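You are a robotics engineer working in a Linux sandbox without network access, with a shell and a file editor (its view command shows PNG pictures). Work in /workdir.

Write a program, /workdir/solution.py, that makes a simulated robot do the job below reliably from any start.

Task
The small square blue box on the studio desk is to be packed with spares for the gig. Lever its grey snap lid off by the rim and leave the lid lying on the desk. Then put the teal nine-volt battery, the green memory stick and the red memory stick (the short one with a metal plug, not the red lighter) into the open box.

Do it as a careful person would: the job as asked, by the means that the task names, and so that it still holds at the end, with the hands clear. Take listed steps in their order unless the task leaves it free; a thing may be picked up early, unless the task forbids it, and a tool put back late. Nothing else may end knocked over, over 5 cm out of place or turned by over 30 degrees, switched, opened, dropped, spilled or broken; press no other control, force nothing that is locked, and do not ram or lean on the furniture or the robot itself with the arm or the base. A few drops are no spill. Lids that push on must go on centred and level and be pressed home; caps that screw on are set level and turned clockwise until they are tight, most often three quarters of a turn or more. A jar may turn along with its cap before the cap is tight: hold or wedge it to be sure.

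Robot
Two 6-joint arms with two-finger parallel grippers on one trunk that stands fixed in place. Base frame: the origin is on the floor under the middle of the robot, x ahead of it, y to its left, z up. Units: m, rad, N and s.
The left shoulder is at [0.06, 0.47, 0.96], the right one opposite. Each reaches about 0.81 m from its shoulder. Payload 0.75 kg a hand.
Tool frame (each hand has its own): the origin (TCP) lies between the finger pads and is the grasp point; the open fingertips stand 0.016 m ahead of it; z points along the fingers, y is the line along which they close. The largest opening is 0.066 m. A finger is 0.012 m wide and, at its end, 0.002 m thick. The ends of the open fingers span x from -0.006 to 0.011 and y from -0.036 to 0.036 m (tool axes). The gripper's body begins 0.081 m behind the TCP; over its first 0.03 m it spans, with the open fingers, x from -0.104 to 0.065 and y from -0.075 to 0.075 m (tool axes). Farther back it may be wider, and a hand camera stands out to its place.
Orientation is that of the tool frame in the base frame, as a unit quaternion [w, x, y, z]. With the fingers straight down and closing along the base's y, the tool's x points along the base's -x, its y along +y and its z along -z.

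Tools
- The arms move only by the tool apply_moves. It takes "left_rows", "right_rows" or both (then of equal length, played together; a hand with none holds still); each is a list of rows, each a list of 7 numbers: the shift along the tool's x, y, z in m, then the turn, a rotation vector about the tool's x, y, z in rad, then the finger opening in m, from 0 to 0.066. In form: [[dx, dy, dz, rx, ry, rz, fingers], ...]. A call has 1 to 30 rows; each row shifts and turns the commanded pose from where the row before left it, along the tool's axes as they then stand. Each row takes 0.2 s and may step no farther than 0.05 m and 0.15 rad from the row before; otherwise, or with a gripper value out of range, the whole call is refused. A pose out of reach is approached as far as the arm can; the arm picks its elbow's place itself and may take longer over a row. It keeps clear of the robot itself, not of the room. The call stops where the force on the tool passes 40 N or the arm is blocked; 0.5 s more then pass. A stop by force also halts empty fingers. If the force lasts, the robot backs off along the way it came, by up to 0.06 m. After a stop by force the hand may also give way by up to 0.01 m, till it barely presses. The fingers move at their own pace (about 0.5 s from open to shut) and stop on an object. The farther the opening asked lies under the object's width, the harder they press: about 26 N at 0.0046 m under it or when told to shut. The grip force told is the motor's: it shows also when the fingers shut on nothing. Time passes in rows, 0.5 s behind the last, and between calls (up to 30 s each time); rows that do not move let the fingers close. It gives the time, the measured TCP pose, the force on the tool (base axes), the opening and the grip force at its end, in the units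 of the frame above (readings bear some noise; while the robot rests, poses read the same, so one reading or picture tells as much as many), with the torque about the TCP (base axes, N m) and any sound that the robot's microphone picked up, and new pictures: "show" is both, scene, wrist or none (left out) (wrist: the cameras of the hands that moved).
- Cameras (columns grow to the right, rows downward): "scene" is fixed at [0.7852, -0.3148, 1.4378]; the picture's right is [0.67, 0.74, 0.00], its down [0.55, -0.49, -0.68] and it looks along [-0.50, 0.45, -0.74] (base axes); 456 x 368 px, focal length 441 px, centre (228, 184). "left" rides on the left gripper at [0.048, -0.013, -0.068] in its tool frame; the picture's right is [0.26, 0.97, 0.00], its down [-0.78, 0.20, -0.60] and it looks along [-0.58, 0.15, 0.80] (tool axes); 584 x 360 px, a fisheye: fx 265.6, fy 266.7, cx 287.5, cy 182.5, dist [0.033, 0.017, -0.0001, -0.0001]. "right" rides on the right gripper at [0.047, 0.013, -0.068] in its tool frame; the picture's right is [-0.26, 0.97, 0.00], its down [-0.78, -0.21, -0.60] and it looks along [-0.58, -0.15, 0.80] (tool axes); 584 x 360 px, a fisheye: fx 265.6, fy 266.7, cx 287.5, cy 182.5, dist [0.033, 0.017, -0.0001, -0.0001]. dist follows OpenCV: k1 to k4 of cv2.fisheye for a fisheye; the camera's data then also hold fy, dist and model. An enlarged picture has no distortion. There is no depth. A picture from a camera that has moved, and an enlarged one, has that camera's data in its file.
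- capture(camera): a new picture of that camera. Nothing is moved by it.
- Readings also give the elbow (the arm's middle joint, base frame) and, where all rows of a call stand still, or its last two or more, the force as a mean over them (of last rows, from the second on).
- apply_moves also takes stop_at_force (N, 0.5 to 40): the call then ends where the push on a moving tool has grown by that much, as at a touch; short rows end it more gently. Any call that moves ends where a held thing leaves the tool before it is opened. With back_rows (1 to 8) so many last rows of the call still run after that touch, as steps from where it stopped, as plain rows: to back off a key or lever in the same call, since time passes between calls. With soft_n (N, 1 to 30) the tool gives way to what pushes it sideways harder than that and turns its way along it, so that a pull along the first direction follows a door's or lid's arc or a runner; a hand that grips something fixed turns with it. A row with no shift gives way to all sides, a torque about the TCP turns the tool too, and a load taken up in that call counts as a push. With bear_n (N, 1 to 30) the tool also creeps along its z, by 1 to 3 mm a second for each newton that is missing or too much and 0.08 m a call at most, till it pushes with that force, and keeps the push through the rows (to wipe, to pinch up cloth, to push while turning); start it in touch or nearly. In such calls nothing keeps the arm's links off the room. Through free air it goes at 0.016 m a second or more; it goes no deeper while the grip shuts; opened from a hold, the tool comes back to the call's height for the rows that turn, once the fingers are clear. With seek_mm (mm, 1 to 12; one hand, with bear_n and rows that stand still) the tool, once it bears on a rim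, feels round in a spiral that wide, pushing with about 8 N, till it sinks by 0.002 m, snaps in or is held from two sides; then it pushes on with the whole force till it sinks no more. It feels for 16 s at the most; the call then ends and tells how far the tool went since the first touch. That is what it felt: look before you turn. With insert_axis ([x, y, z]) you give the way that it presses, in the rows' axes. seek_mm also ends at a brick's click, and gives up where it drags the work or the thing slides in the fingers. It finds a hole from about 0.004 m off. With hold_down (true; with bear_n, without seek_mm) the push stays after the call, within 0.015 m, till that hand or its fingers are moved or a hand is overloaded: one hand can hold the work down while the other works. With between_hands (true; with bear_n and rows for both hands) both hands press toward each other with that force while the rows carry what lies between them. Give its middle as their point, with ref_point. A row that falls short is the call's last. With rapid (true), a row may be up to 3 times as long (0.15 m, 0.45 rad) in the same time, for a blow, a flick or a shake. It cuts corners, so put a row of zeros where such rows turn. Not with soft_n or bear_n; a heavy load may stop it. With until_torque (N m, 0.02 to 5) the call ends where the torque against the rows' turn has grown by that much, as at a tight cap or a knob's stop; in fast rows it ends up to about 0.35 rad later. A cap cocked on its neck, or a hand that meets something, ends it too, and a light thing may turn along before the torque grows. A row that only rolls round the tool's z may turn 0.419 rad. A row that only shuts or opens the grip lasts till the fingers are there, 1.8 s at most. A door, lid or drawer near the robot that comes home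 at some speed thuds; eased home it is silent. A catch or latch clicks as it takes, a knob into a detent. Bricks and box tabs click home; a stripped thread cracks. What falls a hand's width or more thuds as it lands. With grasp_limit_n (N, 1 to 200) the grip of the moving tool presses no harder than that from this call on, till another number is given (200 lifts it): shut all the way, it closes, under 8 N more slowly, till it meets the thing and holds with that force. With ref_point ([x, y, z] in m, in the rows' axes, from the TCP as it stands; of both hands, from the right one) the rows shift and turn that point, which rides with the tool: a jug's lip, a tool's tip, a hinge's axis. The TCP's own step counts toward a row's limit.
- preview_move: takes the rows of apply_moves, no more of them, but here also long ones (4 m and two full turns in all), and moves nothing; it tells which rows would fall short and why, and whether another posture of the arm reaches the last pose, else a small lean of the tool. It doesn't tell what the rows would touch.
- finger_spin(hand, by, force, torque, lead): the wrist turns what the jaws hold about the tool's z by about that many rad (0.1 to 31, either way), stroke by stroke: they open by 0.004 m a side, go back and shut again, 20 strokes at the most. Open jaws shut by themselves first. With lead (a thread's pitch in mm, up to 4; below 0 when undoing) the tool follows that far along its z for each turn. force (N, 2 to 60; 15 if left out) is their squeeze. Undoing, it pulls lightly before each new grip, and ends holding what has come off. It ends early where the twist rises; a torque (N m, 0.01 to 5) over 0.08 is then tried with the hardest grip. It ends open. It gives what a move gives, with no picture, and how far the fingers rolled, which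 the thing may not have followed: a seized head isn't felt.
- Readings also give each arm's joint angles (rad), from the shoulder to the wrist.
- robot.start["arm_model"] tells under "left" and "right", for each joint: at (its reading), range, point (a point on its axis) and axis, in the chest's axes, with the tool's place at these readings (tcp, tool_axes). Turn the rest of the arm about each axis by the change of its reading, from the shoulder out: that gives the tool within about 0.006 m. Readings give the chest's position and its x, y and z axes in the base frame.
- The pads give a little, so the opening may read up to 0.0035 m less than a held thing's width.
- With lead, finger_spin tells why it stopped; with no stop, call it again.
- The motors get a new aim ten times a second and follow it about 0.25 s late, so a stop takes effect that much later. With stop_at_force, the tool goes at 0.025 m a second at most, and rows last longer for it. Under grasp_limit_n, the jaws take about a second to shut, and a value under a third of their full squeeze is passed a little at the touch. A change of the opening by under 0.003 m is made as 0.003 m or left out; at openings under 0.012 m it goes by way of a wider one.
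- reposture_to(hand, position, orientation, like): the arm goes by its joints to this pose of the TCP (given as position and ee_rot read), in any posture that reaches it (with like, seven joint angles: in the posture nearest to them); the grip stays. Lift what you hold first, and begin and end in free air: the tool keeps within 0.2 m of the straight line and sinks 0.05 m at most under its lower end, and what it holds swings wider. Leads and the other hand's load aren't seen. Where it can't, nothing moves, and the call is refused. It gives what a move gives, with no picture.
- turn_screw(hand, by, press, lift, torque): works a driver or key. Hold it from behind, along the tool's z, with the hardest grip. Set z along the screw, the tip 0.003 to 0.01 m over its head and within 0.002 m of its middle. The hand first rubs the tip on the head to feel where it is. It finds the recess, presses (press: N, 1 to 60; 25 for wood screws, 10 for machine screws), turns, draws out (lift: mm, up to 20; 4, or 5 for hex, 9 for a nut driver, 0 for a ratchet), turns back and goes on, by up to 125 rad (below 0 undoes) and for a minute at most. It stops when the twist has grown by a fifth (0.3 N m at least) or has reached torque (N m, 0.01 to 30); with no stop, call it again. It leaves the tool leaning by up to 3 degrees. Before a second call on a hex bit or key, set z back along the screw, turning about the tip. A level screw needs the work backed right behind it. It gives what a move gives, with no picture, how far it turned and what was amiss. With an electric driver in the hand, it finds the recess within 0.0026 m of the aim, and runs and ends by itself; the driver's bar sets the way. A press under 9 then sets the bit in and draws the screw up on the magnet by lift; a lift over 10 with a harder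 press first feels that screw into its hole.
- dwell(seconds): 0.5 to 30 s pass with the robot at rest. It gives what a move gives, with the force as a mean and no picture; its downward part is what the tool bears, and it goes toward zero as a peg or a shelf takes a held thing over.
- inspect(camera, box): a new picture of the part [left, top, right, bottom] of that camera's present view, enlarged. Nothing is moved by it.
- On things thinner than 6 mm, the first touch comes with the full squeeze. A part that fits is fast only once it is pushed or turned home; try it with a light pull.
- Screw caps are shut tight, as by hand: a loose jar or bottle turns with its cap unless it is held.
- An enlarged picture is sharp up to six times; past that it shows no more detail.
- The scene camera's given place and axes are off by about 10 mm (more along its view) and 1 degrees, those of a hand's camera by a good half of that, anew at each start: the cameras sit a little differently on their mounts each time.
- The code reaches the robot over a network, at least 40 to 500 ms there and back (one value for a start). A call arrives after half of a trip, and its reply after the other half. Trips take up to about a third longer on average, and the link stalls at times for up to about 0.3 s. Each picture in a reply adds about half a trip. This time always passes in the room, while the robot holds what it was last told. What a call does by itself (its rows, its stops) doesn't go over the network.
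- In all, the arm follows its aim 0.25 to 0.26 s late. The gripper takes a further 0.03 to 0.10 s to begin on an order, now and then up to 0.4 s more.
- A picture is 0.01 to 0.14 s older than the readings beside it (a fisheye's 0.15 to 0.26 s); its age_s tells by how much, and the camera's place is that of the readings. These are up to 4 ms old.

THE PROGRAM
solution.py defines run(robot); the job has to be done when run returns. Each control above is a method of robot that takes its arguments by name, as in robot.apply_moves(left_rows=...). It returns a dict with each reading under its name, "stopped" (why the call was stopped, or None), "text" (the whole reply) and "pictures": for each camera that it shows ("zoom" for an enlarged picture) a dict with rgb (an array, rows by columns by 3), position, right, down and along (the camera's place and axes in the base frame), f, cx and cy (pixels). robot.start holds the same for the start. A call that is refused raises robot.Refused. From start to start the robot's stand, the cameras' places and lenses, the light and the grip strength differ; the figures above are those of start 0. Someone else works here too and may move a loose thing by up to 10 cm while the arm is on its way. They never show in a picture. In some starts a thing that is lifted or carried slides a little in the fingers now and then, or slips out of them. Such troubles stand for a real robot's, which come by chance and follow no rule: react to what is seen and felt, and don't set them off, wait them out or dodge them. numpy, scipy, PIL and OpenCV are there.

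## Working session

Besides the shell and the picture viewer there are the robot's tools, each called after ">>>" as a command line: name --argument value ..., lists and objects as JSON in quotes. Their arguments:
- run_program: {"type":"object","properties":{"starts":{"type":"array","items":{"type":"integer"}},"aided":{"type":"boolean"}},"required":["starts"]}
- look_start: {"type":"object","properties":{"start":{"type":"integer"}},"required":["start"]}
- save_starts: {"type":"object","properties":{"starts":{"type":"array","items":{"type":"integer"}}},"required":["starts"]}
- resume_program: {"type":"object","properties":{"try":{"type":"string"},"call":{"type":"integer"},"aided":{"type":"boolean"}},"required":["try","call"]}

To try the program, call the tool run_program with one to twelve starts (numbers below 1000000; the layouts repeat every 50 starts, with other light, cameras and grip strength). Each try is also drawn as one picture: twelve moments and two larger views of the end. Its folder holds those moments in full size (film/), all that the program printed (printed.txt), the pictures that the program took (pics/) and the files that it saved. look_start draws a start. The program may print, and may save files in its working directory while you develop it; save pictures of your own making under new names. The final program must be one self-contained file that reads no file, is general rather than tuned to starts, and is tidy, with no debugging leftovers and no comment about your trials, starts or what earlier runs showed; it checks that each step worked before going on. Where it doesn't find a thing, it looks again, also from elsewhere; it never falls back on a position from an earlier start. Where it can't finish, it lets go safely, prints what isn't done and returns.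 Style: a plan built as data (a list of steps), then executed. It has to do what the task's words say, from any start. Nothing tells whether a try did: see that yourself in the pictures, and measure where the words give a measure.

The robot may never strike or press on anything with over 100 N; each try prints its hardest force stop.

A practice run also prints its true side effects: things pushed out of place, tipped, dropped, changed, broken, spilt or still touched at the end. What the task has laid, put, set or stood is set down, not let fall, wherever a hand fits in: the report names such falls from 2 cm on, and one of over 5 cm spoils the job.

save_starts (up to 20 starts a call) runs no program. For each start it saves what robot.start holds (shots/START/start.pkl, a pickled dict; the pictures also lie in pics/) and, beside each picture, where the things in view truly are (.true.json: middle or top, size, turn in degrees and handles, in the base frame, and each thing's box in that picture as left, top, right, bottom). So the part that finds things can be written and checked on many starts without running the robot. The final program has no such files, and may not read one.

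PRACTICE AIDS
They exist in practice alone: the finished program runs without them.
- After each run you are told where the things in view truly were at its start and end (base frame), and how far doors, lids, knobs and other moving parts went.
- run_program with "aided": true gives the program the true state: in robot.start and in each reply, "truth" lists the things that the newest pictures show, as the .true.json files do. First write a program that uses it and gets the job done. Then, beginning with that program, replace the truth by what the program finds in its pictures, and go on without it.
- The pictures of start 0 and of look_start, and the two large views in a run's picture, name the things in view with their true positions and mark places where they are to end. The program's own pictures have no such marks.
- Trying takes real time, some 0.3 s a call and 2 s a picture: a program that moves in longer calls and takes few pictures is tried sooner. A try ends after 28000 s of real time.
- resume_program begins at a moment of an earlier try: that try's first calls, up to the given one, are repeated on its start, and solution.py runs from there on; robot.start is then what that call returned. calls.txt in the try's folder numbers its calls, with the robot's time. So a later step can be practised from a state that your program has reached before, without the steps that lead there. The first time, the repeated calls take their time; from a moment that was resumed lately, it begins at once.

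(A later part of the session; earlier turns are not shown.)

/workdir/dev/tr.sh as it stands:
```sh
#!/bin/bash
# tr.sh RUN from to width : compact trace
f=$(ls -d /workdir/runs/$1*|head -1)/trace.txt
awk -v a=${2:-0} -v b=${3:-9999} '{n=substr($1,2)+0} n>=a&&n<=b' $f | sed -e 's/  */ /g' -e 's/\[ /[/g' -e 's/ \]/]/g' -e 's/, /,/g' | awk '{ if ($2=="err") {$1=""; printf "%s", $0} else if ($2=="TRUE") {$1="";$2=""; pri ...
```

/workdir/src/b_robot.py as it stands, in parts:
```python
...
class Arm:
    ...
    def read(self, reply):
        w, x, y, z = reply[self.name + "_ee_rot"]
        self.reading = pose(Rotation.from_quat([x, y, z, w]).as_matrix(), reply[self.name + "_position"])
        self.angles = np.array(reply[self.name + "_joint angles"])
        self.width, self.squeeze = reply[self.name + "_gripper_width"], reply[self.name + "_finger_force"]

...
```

```bash
cd /workdir && dev/tr.sh 076_start57 94 133 170; cat dev/tile.py; sed -n 1,480p src/a_vision.py | head -0
```

```text
[94] l 490,122,837 lag -5,1,-22 w32.9 f0 F8 err 2,-2,-1
[94] == look_into_box left battery
[95] l 491,121,870 lag -4,1,-22 w32.9 f0 F9 err 1,-1,2
[96] l 475,134,850 lag -2,1,-17 w62.2 f0 F27 err -0,2,1
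 v096_061 OPEN_BOX near e0.95 c0.76 s1.00 at 485,123,748 yaw-13 lean1 d 0,-2,-0
 v096_062 BATTERY inbox e0.94 c0.57 s1.00 at 486,124,750 yaw167 lean2 d 1,-1,-2
 v096_063 BATTERY_ON_EDGE inbox e0.73 c0.62 s0.95 at 478,131,759 yaw-12 lean15 d -6,5,7
 v097_064 GREEN_STICK wide e0.57 c0.56 s1.00 at 629,-89,736 yaw154 lean5 d 23,-38,-32
[98] l 477,133,870 lag -4,1,-21 w62.2 f0 F8 err 2,-2,3
[99] l 415,127,952 lag 2,-1,-14 w59.2 f0 F20 err -1,1,0
 v099_065 GREEN_STICK wide e0.38 c0.29 s0.46 at 597,-37,742 yaw-128 lean0 d 19,-14,-26
[100] l 298,302,987 lag 1,-1,-4 w59.2 f0 F11 err -2,2,-1
[101] r 373,-126,952 lag -2,-2,2 w59.9 f0 F19 err -2,-0,0
 v101_066 GREEN_STICK wide e0.50 c0.48 s0.12 at 370,62,745 yaw-60 lean0 d 9,15,-22
[102] r 370,-131,952 lag -1,1,-9 w59.9 f0 F20 err -1,-1,0
 v102_067 GREEN_STICK wide e0.57 c0.49 s0.13 at 362,-4,745 yaw-31 lean0 d 92,446,-22
[103] r 301,-296,986 lag 2,6,-3 w59.9 f0 F14 err 1,4,-2
[104] l 372,130,951 lag 0,-0,2 w59.2 f0 F17 err 0,-0,-0
 v104_068 GREEN_STICK wide e0.49 c0.10 s0.20 at 354,-19,776 yaw5 lean0 d -21,151,9
[105] l 297,299,982 lag 0,-4,-7 w59.2 f0 F13 err -3,-1,-6
[106] r 288,-132,949 lag -3,-4,-1 w59.9 f0 F15 err -4,-2,-3
 v106_069 GREEN_STICK wide e0.76 c0.73 s0.73 at 649,-20,736 yaw2 lean0 d 50,10,-32
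[106] == pass_over green memory stick
[106] == survey
[107] r 302,-299,986 lag 2,3,-3 w59.9 f0 F14 err 2,1,-2
[108] l 412,157,954 lag -3,2,3 w59.2 f0 F17 err -4,1,2
 v108_070 OPEN_BOX near e0.88 c0.83 s1.00 at 491,128,749 yaw-12 lean1 d 7,2,1
 v109_071 OPEN_BOX near e0.79 c0.88 s1.00 at 506,117,743 yaw-15 lean1 d 14,-9,-6
[109] == recover
 v110_073 GREEN_STICK wide e0.54 c0.04 s1.00 at 575,-11,800 yaw133 lean0 d -31,40,32
[111] l 420,126,952 lag -3,1,3 w59.2 f0 F19 err -3,0,-1
 v111_074 GREEN_STICK wide e0.56 c0.54 s0.34 at 579,-23,773 yaw-167 lean0 d 1,0,5
[112] l 297,301,984 lag 0,-2,-5 w59.2 f0 F14 err -3,1,-4
[113] r 381,-126,951 lag -2,-2,1 w59.9 f0 F19 err -2,0,-1
 v113_075 GREEN_STICK wide e0.41 c0.49 s0.13 at 371,-12,730 yaw-43 lean0 d 87,424,-38
[114] r 370,-130,951 lag 0,0,-11 w59.9 f0 F20 err -1,-1,-2
 v114_076 GREEN_STICK wide e0.58 c0.49 s0.13 at 359,-10,755 yaw-33 lean0 d 89,433,-13
[115] r 300,-300,985 lag 0,2,-4 w59.9 f0 F14 err -0,0,-3
[116] l 370,131,956 lag -2,2,4 w59.2 f0 F15 err -2,1,3
 v116_077 GREEN_STICK wide e0.63 c0.49 s0.17 at 386,-228,721 yaw33 lean0 d 11,-51,-47
[117] l 297,299,984 lag -0,-4,-6 w59.2 f0 F14 err -3,-1,-5
[118] r 290,-134,950 lag -1,-4,-0 w59.9 f0 F14 err -2,-4,-3
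 v118_078 GREEN_STICK wide e0.96 c0.53 s0.33 at 618,-26,754 yaw-0 lean0 d 19,4,-14
[118] == pass_over green memory stick
[118] == survey
[119] r 302,-300,986 lag 2,2,-3 w59.9 f0 F14 err 2,0,-2
[120] l 424,155,955 lag 0,0,3 w59.2 f0 F17 err 0,-1,2
 v120_079 OPEN_BOX near e0.90 c0.84 s1.00 at 492,127,749 yaw-12 lean1 d 0,1,-0
 v121_080 OPEN_BOX near e0.77 c0.89 s1.00 at 506,116,743 yaw-15 lean1 d 13,-7,-7
[121] == pick right green memory stick Grip(angle=24,pitch=42)
[122] l 301,300,985 lag 3,-3,-5 w59.2 f0 F14 err 1,0,-3
[123] r 534,-62,845 lag 0,-1,1 w40.0 f0 F13 err 0,0,-1
 v123_082 GREEN_STICK near e0.74 c0.68 s1.00 at 584,-16,778 yaw5 lean6 d -34,10,24
 v123_083 GREEN_STICK wide e0.74 c0.65 s1.00 at 584,-16,778 yaw5 lean6 d -22,-7,10
  T  stick [541,-71,787] y-91 t0
[124] r 536,-41,834 lag -2,-0,-1 w40.0 f0 F18 err -0,2,-3
 v124_084 GREEN_STICK near e0.40 c0.02 s1.00 at 588,-0,785 yaw14 lean9 d 4,16,6
 v124_085 GREEN_STICK wide e0.83 c0.90 s0.88 at 537,-64,782 yaw178 lean0 d -41,1,13
[124] == recover
  T  stick [529,-95,787] y-91 t0
[125] r 537,-38,876 lag -5,-1,-27 w40.0 f0 F10 err 1,3,-3
[125] == pass_over green memory stick
[125] == survey
  T  lid [486,267,761] y-110 t0
[126] r 302,-301,990 lag 1,3,-2 w40.0 f0 F13 err 2,-1,1
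[127] l 423,154,953 lag -0,2,3 w59.2 f0 F15 err -1,1,1
 v127_086 OPEN_BOX near e0.91 c0.85 s1.00 at 490,128,749 yaw-12 lean1 d -3,5,-1
 v128_087 OPEN_BOX near e0.76 c0.90 s1.00 at 502,122,749 yaw-15 lean1 d 10,-2,-1
[128] == pick right green memory stick Grip(angle=180,pitch=64)
[129] l 297,299,983 lag -1,-4,-7 w59.2 f0 F14 err -3,-1,-6
[130] r 483,-64,897 lag -1,-3,-1 w40.0 f0 F24 err -2,-1,-3
 v130_089 GREEN_STICK near e0.35 c0.69 s1.00 at 519,-97,786 yaw169 lean5 d -18,-33,4
 v130_090 GREEN_STICK wide e0.94 c0.89 s1.00 at 537,-104,780 yaw-2 lean2 d -13,3,10
[130] == recover
[130] == pass_over green memory stick
[130] == survey
[131] r 300,-300,986 lag 1,3,-4 w40.0 f0 F13 err -0,0,-3
[132] l 424,153,954 lag -1,1,1 w59.2 f0 F18 err -0,-0,0
 v132_091 OPEN_BOX near e0.91 c0.84 s1.00 at 490,127,748 yaw-12 lean1 d -2,3,-2
 v133_092 OPEN_BOX near e0.77 c0.90 s1.00 at 502,122,750 yaw-15 lean1 d 9,-2,0
[133] == pick right green memory stick Grip(angle=0,pitch=64)
import sys,cv2,numpy as np
out=sys.argv[1]; cols=int(sys.argv[2]); fs=sys.argv[3:]
ims=[cv2.imread(f) for f in fs]
h=max(i.shape[0] for i in ims); w=max(i.shape[1] for i in ims)
T=[]
for f,i in zip(fs,ims):
    c=np.zeros((h,w,3),np.uint8); c[:i.shape[0],:i.shape[1]]=i
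    cv2.putText(c,f.split('/')[-1][:-4],(4,14),0,0.5,(0,255,255),1); T.append(c)
while len(T)%cols: T.append(T[0]*0)
cv2.imwrite(out,np.vstack([np.hstack(T[i:i+cols]) for i in range(0,len(T),cols)]))
```

```bash
cd /workdir && cat src/a_vision.py
```

```text
"""Lever the lid off the blue box, lay it on the desk and pack the spares into the box.

Things are found by fitting block models to the pictures. Each hand works from what its own
camera sees, close to the target, since the joint readings alone are not exact enough.
"""
from collections import Counter, namedtuple
from itertools import product

import cv2
import numpy as np
from scipy.optimize import least_squares
from scipy.spatial.transform import Rotation

# ---------------------------------------------------------------- geometry

UP = np.array([0.0, 0.0, 1.0])


def unit(v):
    v = np.asarray(v, float)
    return v / (np.linalg.norm(v, axis=-1, keepdims=True) + 1e-12)


def ramp(x, zero, one):
    return np.clip((x - zero) / (one - zero), 0, 1)


def turn(rotvec):
    return Rotation.from_rotvec(rotvec).as_matrix()


def yawed(degrees):
    return turn(np.radians(degrees) * UP)


def pose(rotation=None, position=(0, 0, 0)):
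    T = np.eye(4)
    T[:3, :3] = np.eye(3) if rotation is None else rotation
    T[:3, 3] = position
    return T


def inverse(T):
    return pose(T[:3, :3].T, -T[:3, :3].T @ T[:3, 3])


def carry(T, points):
    return np.asarray(points) @ T[:3, :3].T + T[:3, 3]


def shifted(T, by):
    return pose(T[:3, :3], T[:3, 3] + by)


def nudged(T, x):
    """T shifted by x[:3] and turned about its own origin by the rotation vector x[3:]."""
    return pose(turn(x[3:]) @ T[:3, :3], T[:3, 3] + x[:3])


def twist(A, B):
    """The nudge that takes A to B."""
    return np.r_[B[:3, 3] - A[:3, 3], Rotation.from_matrix(B[:3, :3] @ A[:3, :3].T).as_rotvec()]


def heading(T):
    return np.degrees(np.arctan2(T[1, 0], T[0, 0]))


def lean(T):
    return np.degrees(np.arccos(np.clip(T[2, 2], -1, 1)))


def upright(T):
    return pose(yawed(heading(T)), T[:3, 3])


def apart(A, B):
    return np.linalg.norm(A[:3, 3] - B[:3, 3])


def wrapped(degrees, period=360):
    return (degrees + period / 2) % period - period / 2


def grid(*axes):
    return np.stack(np.meshgrid(*axes, indexing="ij"), -1)


def cuboid(low, high):
    """A convex solid as (normals, offsets) of its bounding planes."""
    return np.vstack([np.eye(3), -np.eye(3)]), np.r_[high, -np.asarray(low, float)]


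def moved_solid(T, solid):
    normals = solid[0] @ T[:3, :3].T
    return normals, solid[1] + normals @ T[:3, 3]


def ray_hits(eye, rays, solid):
    normals, offsets = solid
    rate = rays @ normals.T
    t = (offsets - normals @ eye) / np.where(abs(rate) < 1e-9, 1e-9, rate)
    return np.where(rate < 0, t, 0).max(-1) < np.where(rate >= 0, t, np.inf).min(-1)


# ---------------------------------------------------------------- the things

# How well a pixel suits a colour, from log(R/G), log(G/B) and its brightness.
COLOURS = {
    "teal": lambda a, b, v: ramp(a, 0.3, -0.2) * ramp(abs(b), 0.25, 0.12) * ramp(v, 20, 45),
    "green": lambda a, b, v: ramp(a, 0.25, -0.05) * ramp(b, 0.12, 0.3),
    "red": lambda a, b, v: (ramp(a * (1 + 1.5 * ramp(v, 140, 210)), 0.45, 1.35)
                            * ramp(abs(b), 0.45, 0.25) * ramp(v, 15, 30)),
    "metal": lambda a, b, v: ramp(abs(a - 0.2), 0.75, 0.4) * ramp(b, 0.25, 0.1),
    "grey": lambda a, b, v: ramp(abs(a - 0.42), 0.5, 0.25) * ramp(abs(b - 0.15), 0.24, 0.1),
    "blue": lambda a, b, v: ramp(b + 0.25 * a, 0.02, -0.14) * ramp(v, 130, 90),
}


class Shape:
    """Coloured blocks (low corner, high corner, colour; in mm) as points on their edges and faces.

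    The origin is the middle of the underside. The first block gives the telling colour.
    A busy shape has print or inner edges that must not be taken for its outline.
    """

    def __init__(self, *blocks, rounding=0.0, busy=False):
        self.rounding, self.busy = rounding / 1000, busy
        self.colours = [colour for _, _, colour in blocks]
        self.blocks = [(np.array(low) / 1000, np.array(high) / 1000) for low, high, _ in blocks]
        self.size = np.max([b[1] for b in self.blocks], 0) - np.min([b[0] for b in self.blocks], 0)
        self.middle = self.size[2] / 2 * UP
        self.corners = np.vstack([grid(*zip(*block)).reshape(-1, 3) for block in self.blocks])
        spacing, axes, edges, faces = self.size[0] / 15, np.eye(3), [], []
        for k, (low, high) in enumerate(self.blocks):
            mid, half = (low + high) / 2, np.diag(high - low) / 2
            for i, j, m in ((0, 1, 2), (1, 2, 0), (2, 0, 1)):
                along = self._steps(2 * half[i, i] / spacing)
                for s, t in grid((-1, 1), (-1, 1)).reshape(-1, 2):
                    edges += [(k, mid + s * half[j] + t * half[m] + u * half[i], axes[i], s * axes[j], t * axes[m])
                              for u in along]
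                across = grid(self._steps(half[j, j] / spacing / 1.3), self._steps(half[m, m] / spacing / 1.3))
                faces += [(k, mid + s * half[i] + 0.9 * (u * half[j] + v * half[m]), s * axes[i])
                          for s in (-1, 1) for u, v in across.reshape(-1, 2)]
        edges = [e for e in edges if not self._covered(e[0], e[1])]
        faces = [f for f in faces if not self._covered(f[0], f[1])]
        self.edge_block, self.edge, self.edge_way, self.edge_side_a, self.edge_side_b = map(np.array, zip(*edges))
        self.face_block, self.face, self.face_normal = map(np.array, zip(*faces))

    @staticmethod
    def _steps(count):
        count = int(round(count))
        return (2 * np.arange(count) + 1) / max(count, 1) - 1

    def _covered(self, own, point):
        return any(k != own and (point > low - 1e-5).all() and (point < high + 1e-5).all()
                   for k, (low, high) in enumerate(self.blocks))

    def solids(self, T, margin=0.0):
        return [moved_solid(T, cuboid(low - margin, high + margin)) for low, high in self.blocks]

    def edges_facing(self, eye):
        """Which edge points show from these eyes, and which of them lie on the first block's outline."""
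        view = unit(eye[..., None, :] - self.edge)
        a, b = (view * self.edge_side_a).sum(-1), (view * self.edge_side_b).sum(-1)
        return (a * b < 0) | (np.minimum(a, b) > 0.25), (a * b < 0) & (self.edge_block == 0)

    def overrun(self, view, pixels, normals, gap):
        """How surely the shape's own colour goes on to both sides of these edge pixels."""
        if not self.busy:
            return 0.0
        sides = [view.sample(view.colour[self.colours[0]], pixels + side * gap * normals) for side in (-1, 1)]
        return ramp(np.minimum(*sides), 0.6, 0.9)

    def rounded_edges(self, eye):
        """Where the edge points appear from this eye, as the edges are not sharp."""
        diagonal = self.edge_side_a + self.edge_side_b
        tangent = unit(np.cross(self.edge_way, eye - self.edge))
        outward = (tangent * diagonal).sum(1, keepdims=True)
        return self.edge + self.rounding * (np.where(abs(outward) > 1, tangent * np.sign(outward), unit(diagonal))
                                            - diagonal)


def stick(colour):
    return Shape(((-26, -9, 0), (14, 9, 8), colour), ((14, -6, 1.7), (26, 6, 6.3), "metal"), rounding=1.5)


SHUT_BOX = Shape(((-35, -35, 0), (35, 35, 42), "blue"), ((-36, -36, 42), (36, 36, 64), "grey"))
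OPEN_BOX = Shape(((-35, -35, 0), (35, 35, 42), "blue"), ((-33, -33, 42), (33, 33, 42.1), "blue"), busy=True)
LID = Shape(((-36, -36, 0), (36, 36, 22), "grey"))
BATTERY = Shape(((-22.5, -13, 0), (22.5, 13, 17), "teal"), busy=True)
BATTERY_ON_EDGE = Shape(((-22.5, -8.5, 0), (22.5, 8.5, 26), "teal"), busy=True)
GREEN_STICK, RED_STICK = stick("green"), stick("red")

# ---------------------------------------------------------------- the gripper

TIP_Z, TIP_BACK, TIP_FRONT = 0.016, -0.0025, 0.0078
TIP = np.array([(TIP_BACK + TIP_FRONT) / 2, 0, TIP_Z])
FLARE_FRONT, FLARE_BACK, FLARE_OUT, FLARE_IN = 0.198, 0.347, 0.436, 0.09


def finger_solids(opening, margin=0.0015):
    solids = []
    for s in (-1, 1):
        normals = np.array([[0, -s, -FLARE_IN], [0, s, FLARE_OUT], [1, 0, FLARE_FRONT],
                            [-1, 0, FLARE_BACK], [0, 0, 1]])
        offsets = np.array([-opening / 2, opening / 2 + 0.0005, TIP_FRONT, -TIP_BACK, 0])
        near, far = sorted([s * (opening / 2 + 0.002), s * (opening / 2 + 0.036)])
        solids += [(normals, offsets + normals[:, 2] * TIP_Z + margin),
                   cuboid([-0.03, near, -0.09], [0.022, far, -0.034])]
    return solids


def finger_outline(opening, eye):
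    """Points and directions along those edges of the fingertips that the hand's camera sees."""
    lines = []
    for s in (-1, 1):
        front, back = (np.array([x, opening / 2 - 0.0001, TIP_Z]) for x in (TIP_FRONT, TIP_BACK))
        outer, inner = np.array([FLARE_FRONT, FLARE_OUT, -1]), np.array([-FLARE_BACK, FLARE_IN, -1])
        ridge = front + [0, 0.0003, 0]
        own = [(ridge + 0.002 * outer, ridge + 0.025 * outer, 14)]
        if s * eye[1] < opening / 2 - 0.008:
            own += [(0.85 * front + 0.15 * back, 0.15 * front + 0.85 * back, 8),
                    (back + 0.002 * inner, back + 0.035 * inner, 14)]
        lines += [(p * [1, s, 1], q * [1, s, 1], n) for p, q, n in own]
    return (np.vstack([np.linspace(p, q, n) for p, q, n in lines]),
            np.vstack([np.tile(unit(q - p), (n, 1)) for p, q, n in lines]))


# ---------------------------------------------------------------- pictures

class View:
    """A picture, its lens, the camera's pose and a mask of what is not hidden in it."""

    def __init__(self, picture):
        rgb = np.asarray(picture["rgb"], np.float32)
        self.size = np.array(rgb.shape[1::-1])
        self.focal = np.array([picture["f"], picture.get("fy", picture["f"])], float)
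        self.centre = np.array([picture["cx"], picture["cy"]], float)
        self.fisheye = np.array(picture["dist"], float) if picture.get("model") == "fisheye" else None
        u, _, v = np.linalg.svd(np.array([picture["right"], picture["down"], picture["along"]], float).T)
        self.pose = pose(u @ v, picture["position"])
        self.tone = cv2.GaussianBlur(np.sqrt(rgb + 4), (0, 0), 0.7)
        smooth = cv2.GaussianBlur(rgb, (0, 0), 1.0)
        r, g, b = np.log(smooth + 8).transpose(2, 0, 1)
        self.hue = (r - g, g - b, smooth.mean(2))
        self.colour = {name: suits(*self.hue).astype(np.float32) for name, suits in COLOURS.items()}
        self.clear = np.zeros(rgb.shape[:2], np.float32)
        self.clear[3:-3, 3:-3] = 1
        if self.fisheye is not None:
            self.clear *= np.linalg.norm((self._pixels(1) - self.centre) / self.focal, axis=-1) < 1.13

    def _pixels(self, stride):
        return grid(*(np.arange((stride - 1) / 2, n, stride) for n in self.size)).transpose(1, 0, 2)

    def _bent(self, angle):
        return 1 + sum(k * angle ** (2 * i + 2) for i, k in enumerate(self.fisheye) if abs(k) > 1e-3)

    def hide(self, solids):
        """Masks out solids, given in the base frame."""
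        rays = self.rays(self._pixels(2)) @ self.pose[:3, :3].T
        hidden = np.any([ray_hits(self.pose[:3, 3], rays, solid) for solid in solids], 0)
        self.clear *= 1 - cv2.resize(hidden.astype(np.uint8), tuple(self.size), interpolation=cv2.INTER_NEAREST)

    def project(self, points):
        """Pixels of points given in the camera's frame."""
        if self.fisheye is None:
            return self.centre + self.focal * points[..., :2] / np.maximum(points[..., 2:], 1e-4)
        radius = np.hypot(points[..., :1], points[..., 1:2]) + 1e-12
        angle = np.arctan2(radius, points[..., 2:])
        return self.centre + self.focal * points[..., :2] * (angle * self._bent(angle) / radius)

    def pixels_of(self, points):
        """Pixels of points given in the base frame."""
        return self.project(carry(inverse(self.pose), points))

    def rays(self, pixels):
        q = (pixels - self.centre) / self.focal
        if self.fisheye is None:
            return unit(np.concatenate([q, np.ones_like(q[..., :1])], -1))
        angle = radius = np.linalg.norm(q, axis=-1, keepdims=True) + 1e-12
        for _ in range(6):
            angle = radius / self._bent(angle)
        return np.concatenate([q / radius * np.sin(angle), np.cos(angle)], -1)

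    @staticmethod
    def sample(image, pixels):
        flat = np.asarray(pixels, np.float32).reshape(-1, 2)
        padded = np.concatenate([flat, np.zeros((-len(flat) % 1024, 2), np.float32)]).reshape(-1, 1024, 2)
        values = cv2.remap(image, padded, None, cv2.INTER_LINEAR, borderMode=cv2.BORDER_REPLICATE)
        return values.reshape((-1,) + image.shape[2:])[:len(flat)].reshape(pixels.shape[:-1] + image.shape[2:])

    def edge_pixels(self, points, ways):
        """Pixels of edge points (camera's frame), and the edges' normals in the picture."""
        pixels = self.project(points)
        along = unit(self.project(points + 1e-4 * ways) - pixels)
        return pixels, along[..., ::-1] * [-1, 1]

    def step_across(self, pixels, normals, gap):
        a, b = self.sample(self.tone, pixels + gap * normals), self.sample(self.tone, pixels - gap * normals)
        return np.linalg.norm(a - b, axis=-1)

    def nearest_edges(self, pixels, normals, reach):
        """Where the likeliest edge lies along each normal, and how strong it is."""
        s = np.arange(-reach - 1.5, reach + 1.51, 0.5)
        line = pixels[:, None] + s[None, :, None] * normals[:, None]
        along = normals[:, None, ::-1] * [1, -1]
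        profile = sum(self.sample(self.tone, line + side * along) for side in (-1.5, 0, 1.5)) / 3
        slope, s = np.linalg.norm(profile[:, 4:] - profile[:, :-4], axis=2), s[2:-2]
        peak = (slope[:, 1:-1] >= slope[:, :-2]) & (slope[:, 1:-1] >= slope[:, 2:])
        best = (peak * np.sqrt(slope[:, 1:-1]) * np.exp(-0.5 * (s[1:-1] / reach) ** 2)).argmax(1) + 1
        before, at, after = (slope[np.arange(len(best)), best + k] for k in (-1, 0, 1))
        offset = s[best] + np.clip(0.25 * (before - after) / (before - 2 * at + after - 1e-9), -0.25, 0.25)
        return pixels + offset[:, None] * normals, at * peak.any(1)


def fit_mount(shots, nominal):
    """The camera's pose on the hand, from (view, opening) pairs that show the fingertips."""
    span = np.arange(-0.017, 0.0171, 0.001)
    offsets, rotation, score = grid(span, span, span[::2]).reshape(-1, 3), nominal[:3, :3], 0
    for view, opening in shots:
        points, ways = (a[::2] for a in finger_outline(opening, nominal[:3, 3]))
        pixels, normals = view.edge_pixels((points - nominal[:3, 3] - offsets[:, None]) @ rotation, ways @ rotation)
        score = score + np.sqrt(np.minimum(view.step_across(pixels, normals, 2.0), 5)).mean(1)
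    x = np.r_[offsets[np.argmax(score)], 0, 0, 0]
    for reach in (5, 3, 2, 1.5):
        mount, matches, total = nudged(nominal, x), [], 0
        for view, opening in shots:
            points, ways = finger_outline(opening, mount[:3, 3])
            pixels, normals = view.edge_pixels(carry(inverse(mount), points), ways @ mount[:3, :3])
            found, strength = view.nearest_edges(pixels, normals, reach)
            matches.append((view, *(a[strength > 0.5] for a in (points, found, normals))))
            total += len(points)

        def misses(x):
            back = inverse(nudged(nominal, x))
            return np.concatenate([((view.project(carry(back, p)) - q) * n).sum(1) for view, p, q, n in matches]
                                  + [40 * x[3:]])

        result = least_squares(misses, x, loss="cauchy", f_scale=reach / 4, x_scale=[1e-3] * 3 + [1e-2] * 3)
        x = result.x
    return nudged(nominal, x), (abs(result.fun[:-3]) < 0.7).sum() / total


# ---------------------------------------------------------------- finding things in a picture

Sighting = namedtuple("Sighting", "shape pose edges colour shown")
Spread = namedtuple("Spread", "side height tilt yaw")
CELL = 0.007
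WORK_AREA = grid(np.arange(0.2, 0.75, CELL), np.arange(-0.45, 0.45, CELL), [0.0])[:, :, 0]
IN_REACH = np.hypot(WORK_AREA[..., 0] - 0.06, abs(WORK_AREA[..., 1]) - 0.47) < 0.72


class Poses:
    """Many poses of one shape (rotations, and places of its middle), weighed against one view at once."""

    def __init__(self, view, shape, rotations, middles):
        self.view, self.shape = view, shape
        self.rotations, self.middles = view.pose[:3, :3].T @ rotations, carry(inverse(view.pose), middles)
        self.eyes = shape.middle - (self.middles[:, None] @ self.rotations)[:, 0]

    def _turned(self, vectors):
        return vectors @ self.rotations.transpose(0, 2, 1)

    def _placed(self, points):
        return self._turned(points - self.shape.middle) + self.middles[:, None]

    def colour(self):
        """How well the faces' colours suit, and the share of the shape that is in sight."""
        view, shape = self.view, self.shape
        pixels = view.project(self._placed(shape.face))
        facing = np.maximum((unit(self.eyes[:, None] - shape.face) * shape.face_normal).sum(-1), 0)
        seen, colour = facing * view.sample(view.clear, pixels), 1.0
        for k, name in enumerate(shape.colours):
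            own = shape.face_block == k
            suits = (seen[:, own] * view.sample(view.colour[name], pixels[:, own])).sum(1)
            colour = colour * ((suits + 0.1) / (seen[:, own].sum(1) + 0.2)) ** (0.3 if k else 1)
        return colour, seen.sum(1) / (facing.sum(1) + 1e-9)

    def edges(self, gap):
        """How much the picture changes across the shape's edges."""
        view, shape, some = self.view, self.shape, slice(None, None, 2)
        pixels, normals = view.edge_pixels(self._placed(shape.edge[some]), self._turned(shape.edge_way[some]))
        facing, outline = (mask[:, some] for mask in shape.edges_facing(self.eyes))
        seen = facing * view.sample(view.clear, pixels)
        steps = np.sqrt(np.minimum(view.step_across(pixels, normals, gap) / 4, 1))
        steps = steps - 1.5 * outline * shape.overrun(view, pixels, normals, gap + 2)
        return (seen * steps).sum(1) / (seen.sum(1) + 3)


def anneal(view, shape, guess, spread, rng):
    """A rough pose near the guess, by drawing ever closer around the best poses so far."""
    middle = carry(guess, shape.middle)
    sight = middle - view.pose[:3, 3]
    sigma = np.array([spread.side, spread.side, spread.height, spread.tilt, spread.tilt, spread.yaw])
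    ways = np.array([[1, 0, 0], [0, 1, 0], unit(sight) / max(abs(unit(sight)[2]), 0.4)])
    best = np.zeros((1, 6))
    for scale, count in ((1, 500), (0.5, 250), (0.3, 200), (0.15, 150), (0.08, 120)):
        x = np.vstack([best, best[rng.integers(len(best), size=count)] + scale * rng.normal(size=(count, 6))])
        d = x * sigma
        rotations = turn(d[:, 3:] * [1, 1, 0]) @ turn(d[:, 3:] * UP) @ guess[:3, :3]
        middles = middle + d[:, :3] @ ways
        gap = max(1.3, 0.6 * scale * spread.side * view.focal[0] / np.linalg.norm(sight))
        poses = Poses(view, shape, rotations, middles)
        colour, shown = poses.colour()
        merit = (poses.edges(gap) + 0.6 * colour) * shown ** 0.15 - 0.015 * (x[:, 2:5] ** 2).sum(1)
        order = np.argsort(-merit)[:max(3, int(20 * scale))]
        best, top = x[order], order[0]
    return pose(rotations[top], middles[top] - rotations[top] @ shape.middle), merit[top]


def refine(view, shape, rough, level, spread):
    """Fits the shape's edges to the picture's; its tilt is held loosely to that of `level`."""
    centred, back = rough @ pose(None, shape.middle), inverse(view.pose)
    at = lambda x: nudged(centred, x) @ pose(None, -shape.middle)
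    x, matched = np.zeros(6), np.zeros(1)
    for reach in (4, 2.5, 1.5):
        seen_as = back @ at(x)
        eye = inverse(seen_as)[:3, 3]
        points = shape.rounded_edges(eye)
        pixels, normals = view.edge_pixels(carry(seen_as, points), shape.edge_way @ seen_as[:3, :3].T)
        facing, outline = shape.edges_facing(eye)
        usable = facing & (view.sample(view.clear, pixels) > 0.99)
        if usable.sum() < 12:
            return Sighting(shape, rough, 0.0, 0.0, 0.0)
        points, normals = points[usable], normals[usable]
        found, strength = view.nearest_edges(pixels[usable], normals, reach)
        weight = ramp(strength, 0.25, 1.0)

        def misses(x):
            T = at(x)
            off = ((view.project(carry(back @ T, points)) - found) * normals).sum(1)
            return np.r_[off * weight, 15 * x[:3], 1.2 * (T[:3, 2] - level[:3, 2]) / spread.tilt]

        result = least_squares(misses, x, loss="soft_l1", f_scale=reach / 6, x_scale=[1e-3] * 3 + [1e-2] * 3)
        x, matched = result.x, weight * (abs(result.fun[:-6]) < 0.9 * weight)
        matched = matched - outline[usable] * shape.overrun(view, pixels[usable], normals, 4)
    T = at(x)
    colour, shown = Poses(view, shape, T[None, :3, :3], carry(T, shape.middle)[None]).colour()
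    return Sighting(shape, T, matched.mean(), colour[0], shown[0])


def worth(sighting):
    return sighting.edges * sighting.colour * sighting.shown ** 0.15 if sighting else 0.0


def plausible(sighting):
    """Good enough for a thing that is expected there. Glare may wash out the colour of one whose edges fit well."""
    return (sighting is not None and sighting.edges > 0.55 and sighting.shown > 0.2
            and sighting.colour > (0.07 if sighting.edges > 0.85 else 0.2))


def convincing(sighting):
    return plausible(sighting) and worth(sighting) > 0.42 and sighting.shown > 0.3


def likely_places(view, shape, floor, count=10):
    """Poses on the level `floor` where a patch of the shape's colour and size stands out."""
    places, cells = WORK_AREA + floor * UP, shape.size[0] / CELL
    colour, shown = Poses(view, shape, np.eye(3)[None], places.reshape(-1, 3) + shape.middle).colour()
    suits = (colour * ramp(shown, 0.1, 0.5)).reshape(places.shape[:2])
    tone = (15 * view.sample(view.tone, view.pixels_of(places + 2 * shape.middle))).astype(np.uint8)
    oddness = np.linalg.norm(tone - cv2.medianBlur(tone, 2 * int(0.6 * cells) + 1).astype(float), axis=2)
    oddness = cv2.GaussianBlur(ramp(oddness, 4, 25), (0, 0), cells / 6)
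    response = IN_REACH * suits * oddness * (1 + 2 * np.maximum(suits - cv2.GaussianBlur(suits, (0, 0), cells / 2), 0))
    window = np.ones((2 * int(cells / 3) + 1,) * 2, np.uint8)
    peaks = np.argwhere((response == cv2.dilate(response, window)) & (response > 0.02))
    peaks = peaks[np.argsort(-response[tuple(peaks.T)])][:count]
    return [pose(None, places[i, j]) for i, j in peaks]


def along_the_sight(view, guess):
    """The guess at several distances from the camera, since a picture tells the distance least well."""
    return [shifted(guess, farther * unit((guess - view.pose)[:3, 3])) for farther in (0, -0.008, 0.008)]


def best_sighting(view, shape, guesses, spread):
    rng = np.random.default_rng(0)
    rough = sorted(((*anneal(view, shape, guess, spread, rng), guess) for guess in guesses), key=lambda r: -r[1])
    return max((refine(view, shape, T, guess, spread) for T, _, guess in rough[:3]), key=worth, default=None)
```

```bash
cd /workdir && R=runs/076_start57; python3 dev/tile.py viz/t.jpg 3 $R/v006_008*.jpg $R/v097_064*.jpg $R/v099_065*.jpg $R/v101_066*.jpg $R/v104_068*.jpg $R/v106_069*.jpg $R/v111_074*.jpg $R/v113_075*.jpg $R/v118_078*.jpg
```

```text
(no output)
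```

View /workdir/viz/t.jpg

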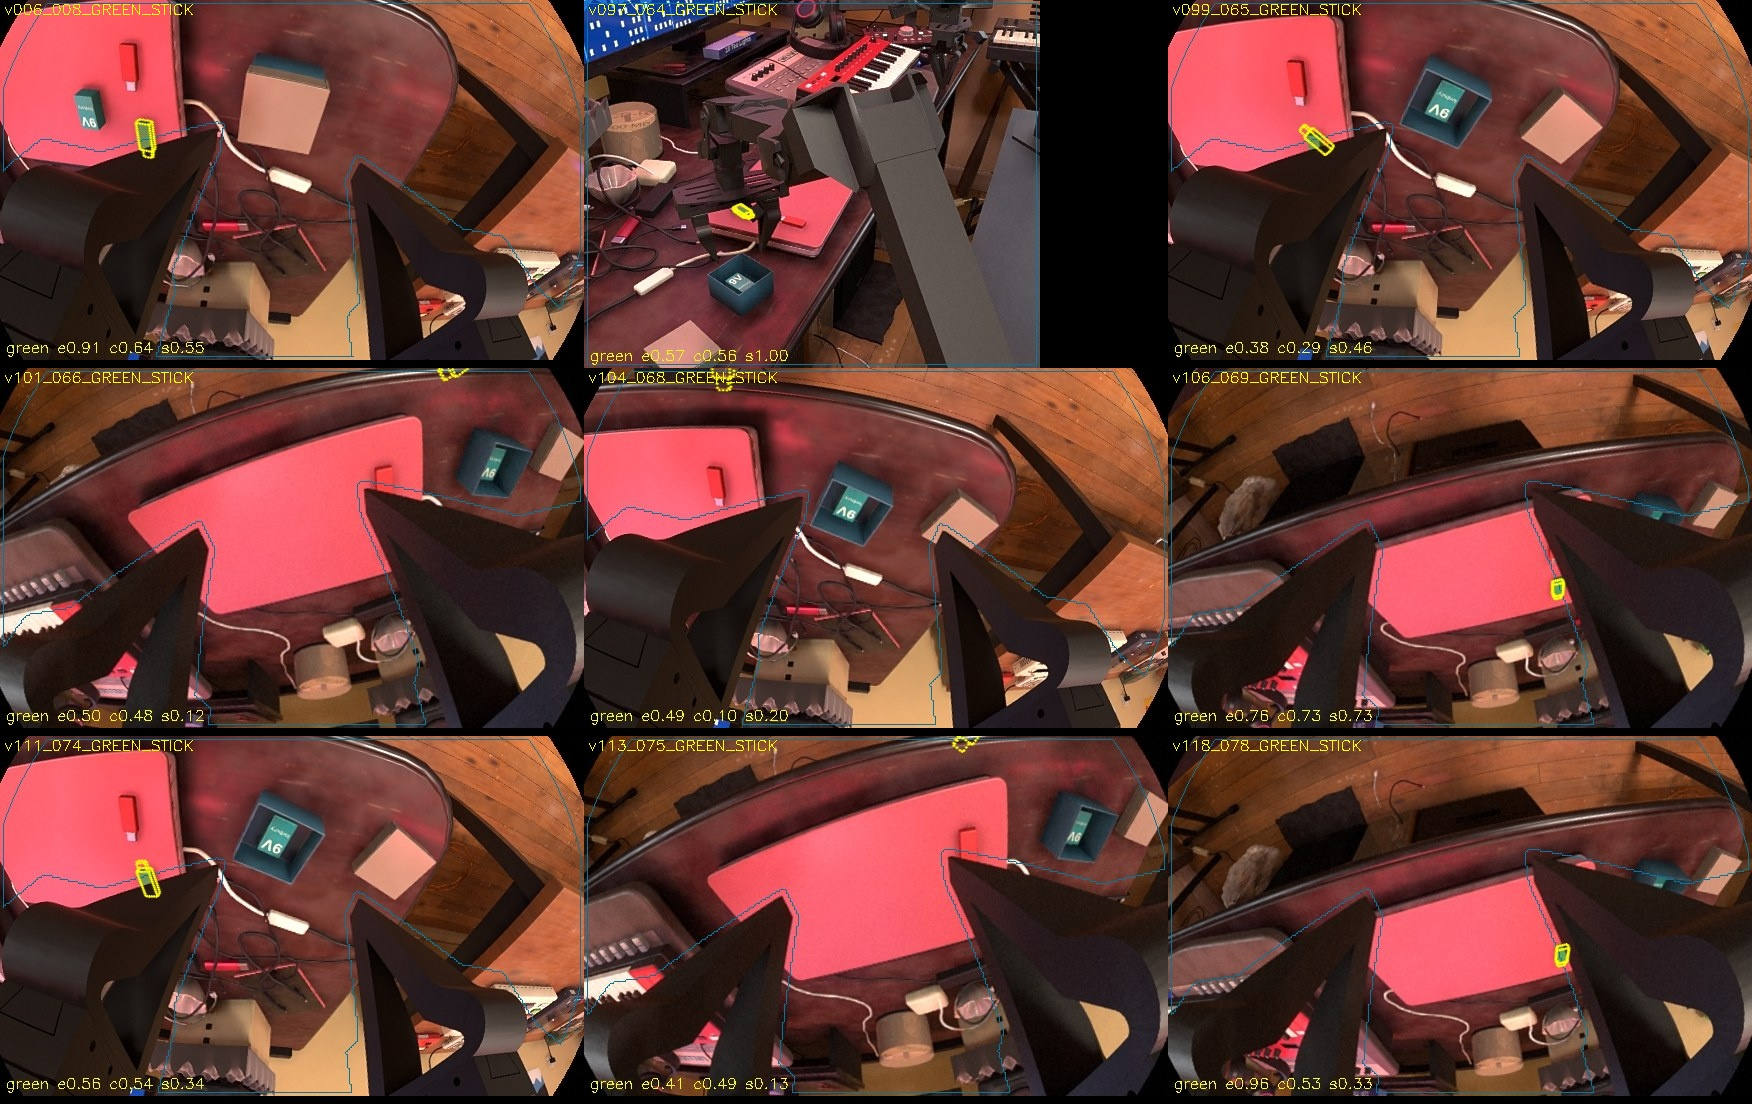

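```bash
cd /workdir && cat dev/sum.py; python3 - <<'E'
import glob,re
for f in sorted(glob.glob('runs/07[2-6]_*/trace.txt')):
    L=open(f).read()
    b=re.findall(r'box \[(\d+), (-?\d+), (\d+)\] y(-?\d+)',L)
    l=re.findall(r'lid \[(\d+), (-?\d+), (\d+)\] y(-?\d+)',L)
    if b: print(f.split('/')[1], b[0], b[-1], 'd',int(b[-1][0])-int(b[0][0]),int(b[-1][1])-int(b[0][1]),'yaw',int(b[-1][3])-int(b[0][3]), 'lid',l[-1])
E
```

```text
import sys,glob,re
for pat in sys.argv[1:]:
  for d in sorted(glob.glob(f'/workdir/runs/{pat}*')):
    try: L=open(d+'/trace.txt').read().splitlines()
    except FileNotFoundError: continue
    print('==',d.split('/')[-1],L[-1][:22])
    true={}; sec=''; prev=''; n=0
    for l in L:
        m=re.match(r'\[(\d+)\]\s+(.*)',l); c,t=m.group(1),m.group(2)
        if t.startswith('TRUE'):
            for x in t[5:].split(' | '): true[x.split()[0]]=x.replace(', ',',')
        elif t.startswith('=='):
            if sec=='spring_snap': print('  after',c,true.get('box'),true.get('lid'),'| steps',n)
            if sec=='lever_up': print('  lifted',c,true.get('box'),true.get('lid'))
            sec=t.split()[1]; n=0
        elif t.startswith('HEARD'):
            if 'pop' in t: print('  pop',c,'before:',re.sub(r' w\S+ f\d+','',prev),true.get('box','')[-8:])
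            elif not(sec=='lever_up' and 'left the tool' in t): print('  ',c,sec,t[:90])
        elif re.match(r'[lr] \d',t): prev=t; n+=1
    try:
        for l in open(d+'/printed.txt'): print('  >',l.strip()[:130])
    except FileNotFoundError: pass
072_start30 ('490', '130', '771', '-90') ('490', '132', '771', '-89') d 0 2 yaw 1 lid ('502', '264', '761', '-102')
072_start31 ('390', '80', '771', '-90') ('389', '74', '771', '-91') d -1 -6 yaw -1 lid ('403', '206', '761', '-91')
072_start32 ('440', '130', '771', '-90') ('445', '132', '771', '-86') d 5 2 yaw 4 lid ('445', '266', '761', '-94')
072_start33 ('440', '30', '771', '-90') ('430', '15', '771', '-90') d -10 -15 yaw 0 lid ('445', '148', '761', '-94')
072_start34 ('440', '80', '771', '-90') ('441', '71', '771', '-89') d 1 -9 yaw 1 lid ('435', '195', '761', '-94')
072_start35 ('390', '80', '771', '-90') ('384', '85', '771', '-90') d -6 5 yaw 0 lid ('382', '213', '761', '-89')
072_start36 ('440', '130', '771', '-90') ('451', '124', '771', '-87') d 11 -6 yaw 3 lid ('450', '249', '761', '-92')
072_start37 ('440', '30', '771', '-90') ('442', '17', '771', '-90') d 2 -13 yaw 0 lid ('438', '148', '761', '-91')
073_start30 ('490', '132', '771', '-89') ('489', '132', '771', '-89') d -1 0 yaw 0 lid ('502', '264', '761', '-102')
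074_start38 ('440', '80', '771', '-90') ('438', '75', '771', '-87') d -2 -5 yaw 3 lid ('445', '193', '761', '-91')
074_start39 ('390', '80', '771', '-90') ('385', '74', '771', '-90') d -5 -6 yaw 0 lid ('392', '200', '761', '-92')
074_start40 ('440', '130', '771', '-90') ('436', '122', '771', '-93') d -4 -8 yaw -3 lid ('441', '255', '761', '-107')
074_start41 ('440', '30', '771', '-90') ('439', '26', '771', '-87') d -1 -4 yaw 3 lid ('459', '147', '761', '-90')
074_start42 ('440', '80', '771', '-90') ('440', '74', '771', '-88') d 0 -6 yaw 2 lid ('443', '197', '761', '-92')
074_start43 ('390', '80', '771', '-90') ('388', '78', '771', '-90') d -2 -2 yaw 0 lid ('397', '199', '761', '-92')
074_start44 ('440', '130', '771', '-90') ('440', '125', '771', '-89') d 0 -5 yaw 1 lid ('450', '249', '761', '-98')
074_start45 ('440', '30', '771', '-90') ('432', '21', '771', '-92') d -8 -9 yaw -2 lid ('446', '150', '761', '-91')
074_start46 ('440', '80', '771', '-90') ('439', '78', '771', '-88') d -1 -2 yaw 2 lid ('452', '212', '761', '-89')
074_start47 ('440', '30', '771', '-90') ('443', '23', '771', '-89') d 3 -7 yaw 1 lid ('433', '149', '761', '-91')
075_start48 ('440', '80', '771', '-90') ('440', '73', '771', '-89') d 0 -7 yaw 1 lid ('444', '198', '761', '-91')
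075_start49 ('440', '80', '771', '-90') ('441', '75', '771', '-89') d 1 -5 yaw 1 lid ('434', '197', '761', '-91')
075_start50 ('490', '80', '771', '-90') ('483', '76', '771', '-93') d -7 -4 yaw -3 lid ('486', '206', '761', '-98')
075_start51 ('490', '130', '771', '-90') ('504', '158', '771', '-111') d 14 28 yaw -21 lid ('497', '262', '761', '-106')
075_start55 ('440', '80', '771', '-90') ('442', '73', '771', '-88') d 2 -7 yaw 2 lid ('445', '200', '761', '-91')
075_start56 ('490', '80', '771', '-90') ('481', '73', '771', '-103') d -9 -7 yaw -13 lid ('481', '207', '761', '-106')
075_start57 ('490', '130', '771', '-90') ('477', '129', '771', '-109') d -13 -1 yaw -19 lid ('486', '266', '761', '-111')
075_start62 ('490', '80', '771', '-90') ('484', '76', '771', '-95') d -6 -4 yaw -5 lid ('480', '202', '761', '-104')
076_start50 ('490', '80', '771', '-90') ('482', '77', '771', '-107') d -8 -3 yaw -17 lid ('486', '218', '761', '-108')
076_start51 ('490', '130', '771', '-90') ('480', '91', '771', '-91') d -10 -39 yaw -1 lid ('468', '124', '792', '-116')
076_start57 ('490', '130', '771', '-90') ('482', '127', '771', '-106') d -8 -3 yaw -16 lid ('486', '267', '761', '-110')
076_start62 ('490', '80', '771', '-90') ('490', '83', '771', '-87') d 0 3 yaw 3 lid ('490', '208', '761', '-93')
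076_start68 ('490', '80', '771', '-90') ('487', '73', '771', '-91') d -3 -7 yaw -1 lid ('487', '209', '761', '-101')
076_start80 ('490', '130', '771', '-90') ('489', '132', '771', '-90') d -1 2 yaw 0 lid ('501', '259', '761', '-104')
```

```bash
cd /workdir && for r in 076_start57 076_start50 075_start56 076_start80; do echo "#### $r"; dev/tr.sh $r 8 40 220 | grep -v -e wide -e near | awk '/slide_lid/{p=1} /survey/{p=0} p'; done
```

```text
#### 076_start57
[23] == slide_lid 
[23] == lever_up 
  T  box [489,120,771] y-90 t0 | lid [487,147,806] y-98 t9
[24] r 481,101,842 lag -3,-5,-28 w18.1 f0 F19 err 0,2,3
  T  lid [487,146,806] y-98 t10
[25] r 458,66,910 lag -2,-1,-22 w18.1 f0 F22 err -2,-3,-5
  T  box [490,116,771] y-91 t0 | lid [487,140,807] y-99 t18
[26] l 486,155,810 lag -4,2,-13 w34.0 f0 F6
  T  box [483,126,771] y-105 t0 | lid [488,141,813] y-120 t39
[27] l 489,152,820 lag -1,-2,-2 w15.5 f23 F1
  T  box [482,128,771] y-106 t0 | lid [490,143,846] y-121 t40
[28] l 491,152,854 lag -4,0,-20 w14.8 f24 F10
  T  lid [490,142,851] y-120 t39
[29] l 490,151,858 lag -1,-1,-17 w14.8 f23 F19 err 2,-0,-2
[29] == lay_lid 
  T  lid [490,254,849] y-120 t39
[30] l 490,263,857 lag -1,-2,-12 w14.8 f23 F17 err -1,-1,-1
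  T  lid [490,254,788] y-123 t39
[31] l 491,263,796 lag 1,-1,10 w14.8 f23 F19 err 0,-1,6
  T  lid [486,257,781] y-118 t38
[32] l 490,263,790 lag -1,-1,4 w30.0 f0 F8
  T  lid [488,261,773] y-115 t21
[33] l 492,260,776 lag -0,-1,4 w44.8 f0 F15 err 1,-1,-0
  T  lid [486,268,763] y-111 t3
[34] l 492,305,776 lag -3,-8,-8 w44.0 f0 F14 err 1,-7,-0
  T  lid [486,267,761] y-110 t0
[35] l 490,333,796 lag -1,-3,-13 w44.8 f0 F18 err 0,1,-4
#### 076_start50
[25] == slide_lid 
[25] == lever_up 
  T  lid [486,96,808] y-96 t12
[26] r 477,57,840 lag -3,-5,-26 w18.0 f0 F10 err 0,2,0
  T  box [489,69,771] y-88 t0 | lid [486,95,808] y-96 t12
[27] r 456,23,915 lag -1,-1,-16 w18.0 f0 F20 err 0,-2,4
  T  box [489,65,771] y-89 t0 | lid [486,86,808] y-97 t23
[28] l 498,108,824 lag -0,4,-18 w33.8 f0 F13
  T  box [485,75,771] y-106 t0 | lid [488,88,815] y-119 t40
[29] l 500,104,836 lag 2,1,-6 w15.5 f29 F6
  T  box [482,77,771] y-107 t0 | lid [493,89,848] y-119 t42
[30] l 504,104,869 lag -1,3,-23 w15.5 f29 F9 err 4,1,-3
[30] == lay_lid 
  T  lid [494,200,854] y-119 t41
[31] l 504,211,874 lag 2,-2,-10 w14.8 f29 F19 err 1,-3,5
  T  lid [492,203,789] y-121 t41
[32] l 505,214,808 lag 0,-0,7 w14.8 f29 F21 err 2,0,7
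  T  lid [488,206,782] y-119 t41
[33] l 505,215,804 lag 0,0,3 w29.5 f0 F17
  T  lid [488,211,774] y-112 t22
[34] l 502,213,788 lag 2,2,5 w44.6 f0 F8 err -1,1,0
  T  lid [488,220,764] y-109 t4
[35] l 503,261,790 lag -1,-1,-9 w44.6 f0 F20 err 2,-1,2
  T  lid [486,218,761] y-108 t0
[36] l 503,281,816 lag 1,-2,-7 w44.6 f0 F19 err 1,-1,4
#### 075_start56
[22] == slide_lid 
[22] == lever_up 
  T  box [487,72,771] y-90 t0 | lid [486,86,806] y-94 t5
[23] r 488,42,842 lag -3,-6,-29 w17.9 f0 F8 err -1,1,-2
  T  box [487,71,771] y-90 t0 | lid [487,86,806] y-94 t5
[24] r 475,6,918 lag -1,1,-18 w17.9 f0 F24 err 2,-0,2
  T  box [487,68,771] y-90 t0 | lid [487,80,808] y-94 t9
[25] l 494,108,821 lag -4,2,-12 w34.1 f0 F7
  T  box [484,70,771] y-101 t0 | lid [484,78,811] y-108 t29
[26] l 497,105,829 lag -1,-1,-4 w21.6 f23 F4
  T  box [481,75,771] y-103 t0 | lid [486,80,848] y-110 t34
[27] l 498,106,868 lag -4,1,-18 w19.2 f23 F9 err 1,1,-2
[27] == lay_lid 
  T  lid [485,194,849] y-111 t37
[28] l 498,220,871 lag -0,-2,-10 w18.6 f22 F17 err 0,-1,3
  T  lid [483,194,786] y-112 t37
[29] l 497,219,807 lag -2,-4,7 w18.6 f23 F18 err -1,-2,3
  T  lid [481,197,780] y-110 t37
[30] l 498,219,805 lag -2,-4,5 w29.6 f0 F14
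  T  lid [482,203,769] y-108 t14
[31] l 498,221,784 lag -3,-3,5 w44.6 f0 F15 err 0,1,1
  T  lid [481,207,761] y-106 t0
[32] l 498,269,782 lag -4,-4,-10 w44.6 f0 F18 err 0,-1,-2
[33] l 497,290,808 lag -2,-3,-10 w44.6 f0 F16 err -1,-0,-1
#### 076_start80
[21] == slide_lid 
[21] == lever_up 
  T  box [492,125,771] y-86 t0 | lid [490,143,806] y-96 t7
[22] r 476,107,844 lag -2,-5,-31 w17.9 f0 F9 err 1,2,-0
  T  box [493,125,771] y-86 t0 | lid [490,142,806] y-96 t7
[23] r 457,80,917 lag -1,6,-23 w17.9 f0 F24 err 1,6,1
  T  box [493,120,771] y-86 t0 | lid [491,136,807] y-96 t11
[24] l 482,157,818 lag -5,2,-13 w34.1 f0 F7
  T  box [490,122,771] y-89 t1 | lid [490,131,812] y-104 t27
[25] l 485,153,829 lag -1,-1,-3 w21.2 f33 F2
  T  box [490,132,771] y-90 t0 | lid [491,135,846] y-108 t40
[26] l 486,154,866 lag -4,1,-16 w17.5 f33 F10 err 1,1,-3
[26] == lay_lid 
  T  lid [505,248,838] y-108 t40
[27] l 502,266,860 lag -0,-1,-3 w17.5 f33 F3 err 1,0,-6
  T  lid [501,248,785] y-109 t40
[28] l 499,266,808 lag -1,-1,11 w17.5 f33 F23 err -2,0,8
  T  lid [500,252,780] y-107 t36
[29] l 500,266,803 lag -1,-0,6 w30.6 f0 F11
  T  lid [500,255,769] y-102 t14
[30] l 498,263,783 lag -2,-0,6 w45.0 f0 F20 err -2,-1,1
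  T  lid [501,259,761] y-104 t0
[31] l 505,306,783 lag -4,-9,7 w44.7 f0 F20 err -1,-8,1
[32] l 510,335,803 lag -6,-3,-15 w45.5 f0 F9 err 2,1,-3
```

```bash
cd /workdir && sed -n '10,16p' runs/076_start51/calls.txt | cut -c1-400; cat dev/from_pop.py
```

```text
10 26.7 s apply_moves
11 29.4 s apply_moves
12 31.8 s apply_moves
13 34.1 s apply_moves
14 35.5 s apply_moves
15 36.9 s apply_moves
16 38.3 s apply_moves

# ======== resume from a pop
import glob as _gl, re as _re
def _from_pop(job):
    d='/workdir/runs/'+_RUN; L=open(d+'/trace.txt').read().splitlines()
    mounts=[np.array(list(map(float,_re.search(r'mount \[(.*)\]',l).group(1).split())))/1e3 for l in L if ' mount ' in l]
    line=[l for l in L if l.startswith(f'[{_CALL}]') and ' lag ' in l][-1]
    lags=[np.array(list(map(float,m.split(','))))/1e3 for m in _re.findall(r'lag (\S+)',line)]
    n=max(int(l[1:l.index(']')]) for l in L if '== spring_snap' in l and int(l[1:l.index(']')])<_CALL)
    P=[_pk.load(open(f,'rb')) for f in sorted(_gl.glob(f'{d}/v{n:03d}_*SHUT_BOX.pkl'))]
    boxes=[]
    for arm,m,lag in zip(job.arms,mounts,lags):
        p=max((p for p in P if np.linalg.norm(np.array(p['pic']['position'])-(arm.reading@arm.mount)[:3,3])<0.04),key=lambda p:p['got'][1])
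        now=arm.reading; arm.reading=View(p['pic']).pose@inverse(arm.mount); arm.mount=shifted(arm.mount,m)
        place=arm.level_by(arm.reading@arm.mount@inverse(p['pose'])@p['got'][0]); arm.reading=now
        boxes.append(Sighting(SHUT_BOX,upright(place),1,1,1)); arm.command=shifted(now,-lag); arm.opening=arm.width
    wedge,pusher=levers(job.left,job.right,boxes[0]); pusher.box=boxes[1]
    job.known[BOX]=boxes[0]; job.sprung=True; job.desk=boxes[0].pose[2,3]
    _p('tips',wedge.tip*1e3,pusher.tip*1e3)
    bite=job.slide_lid(wedge,pusher); job.lever_up(wedge)
    job.lay_lid(wedge,bite,(np.linalg.norm(DESK_PATCH,axis=-1)>0.05)*1.0)
PLAN=[Step('pop',_from_pop,(),1,False)]
```

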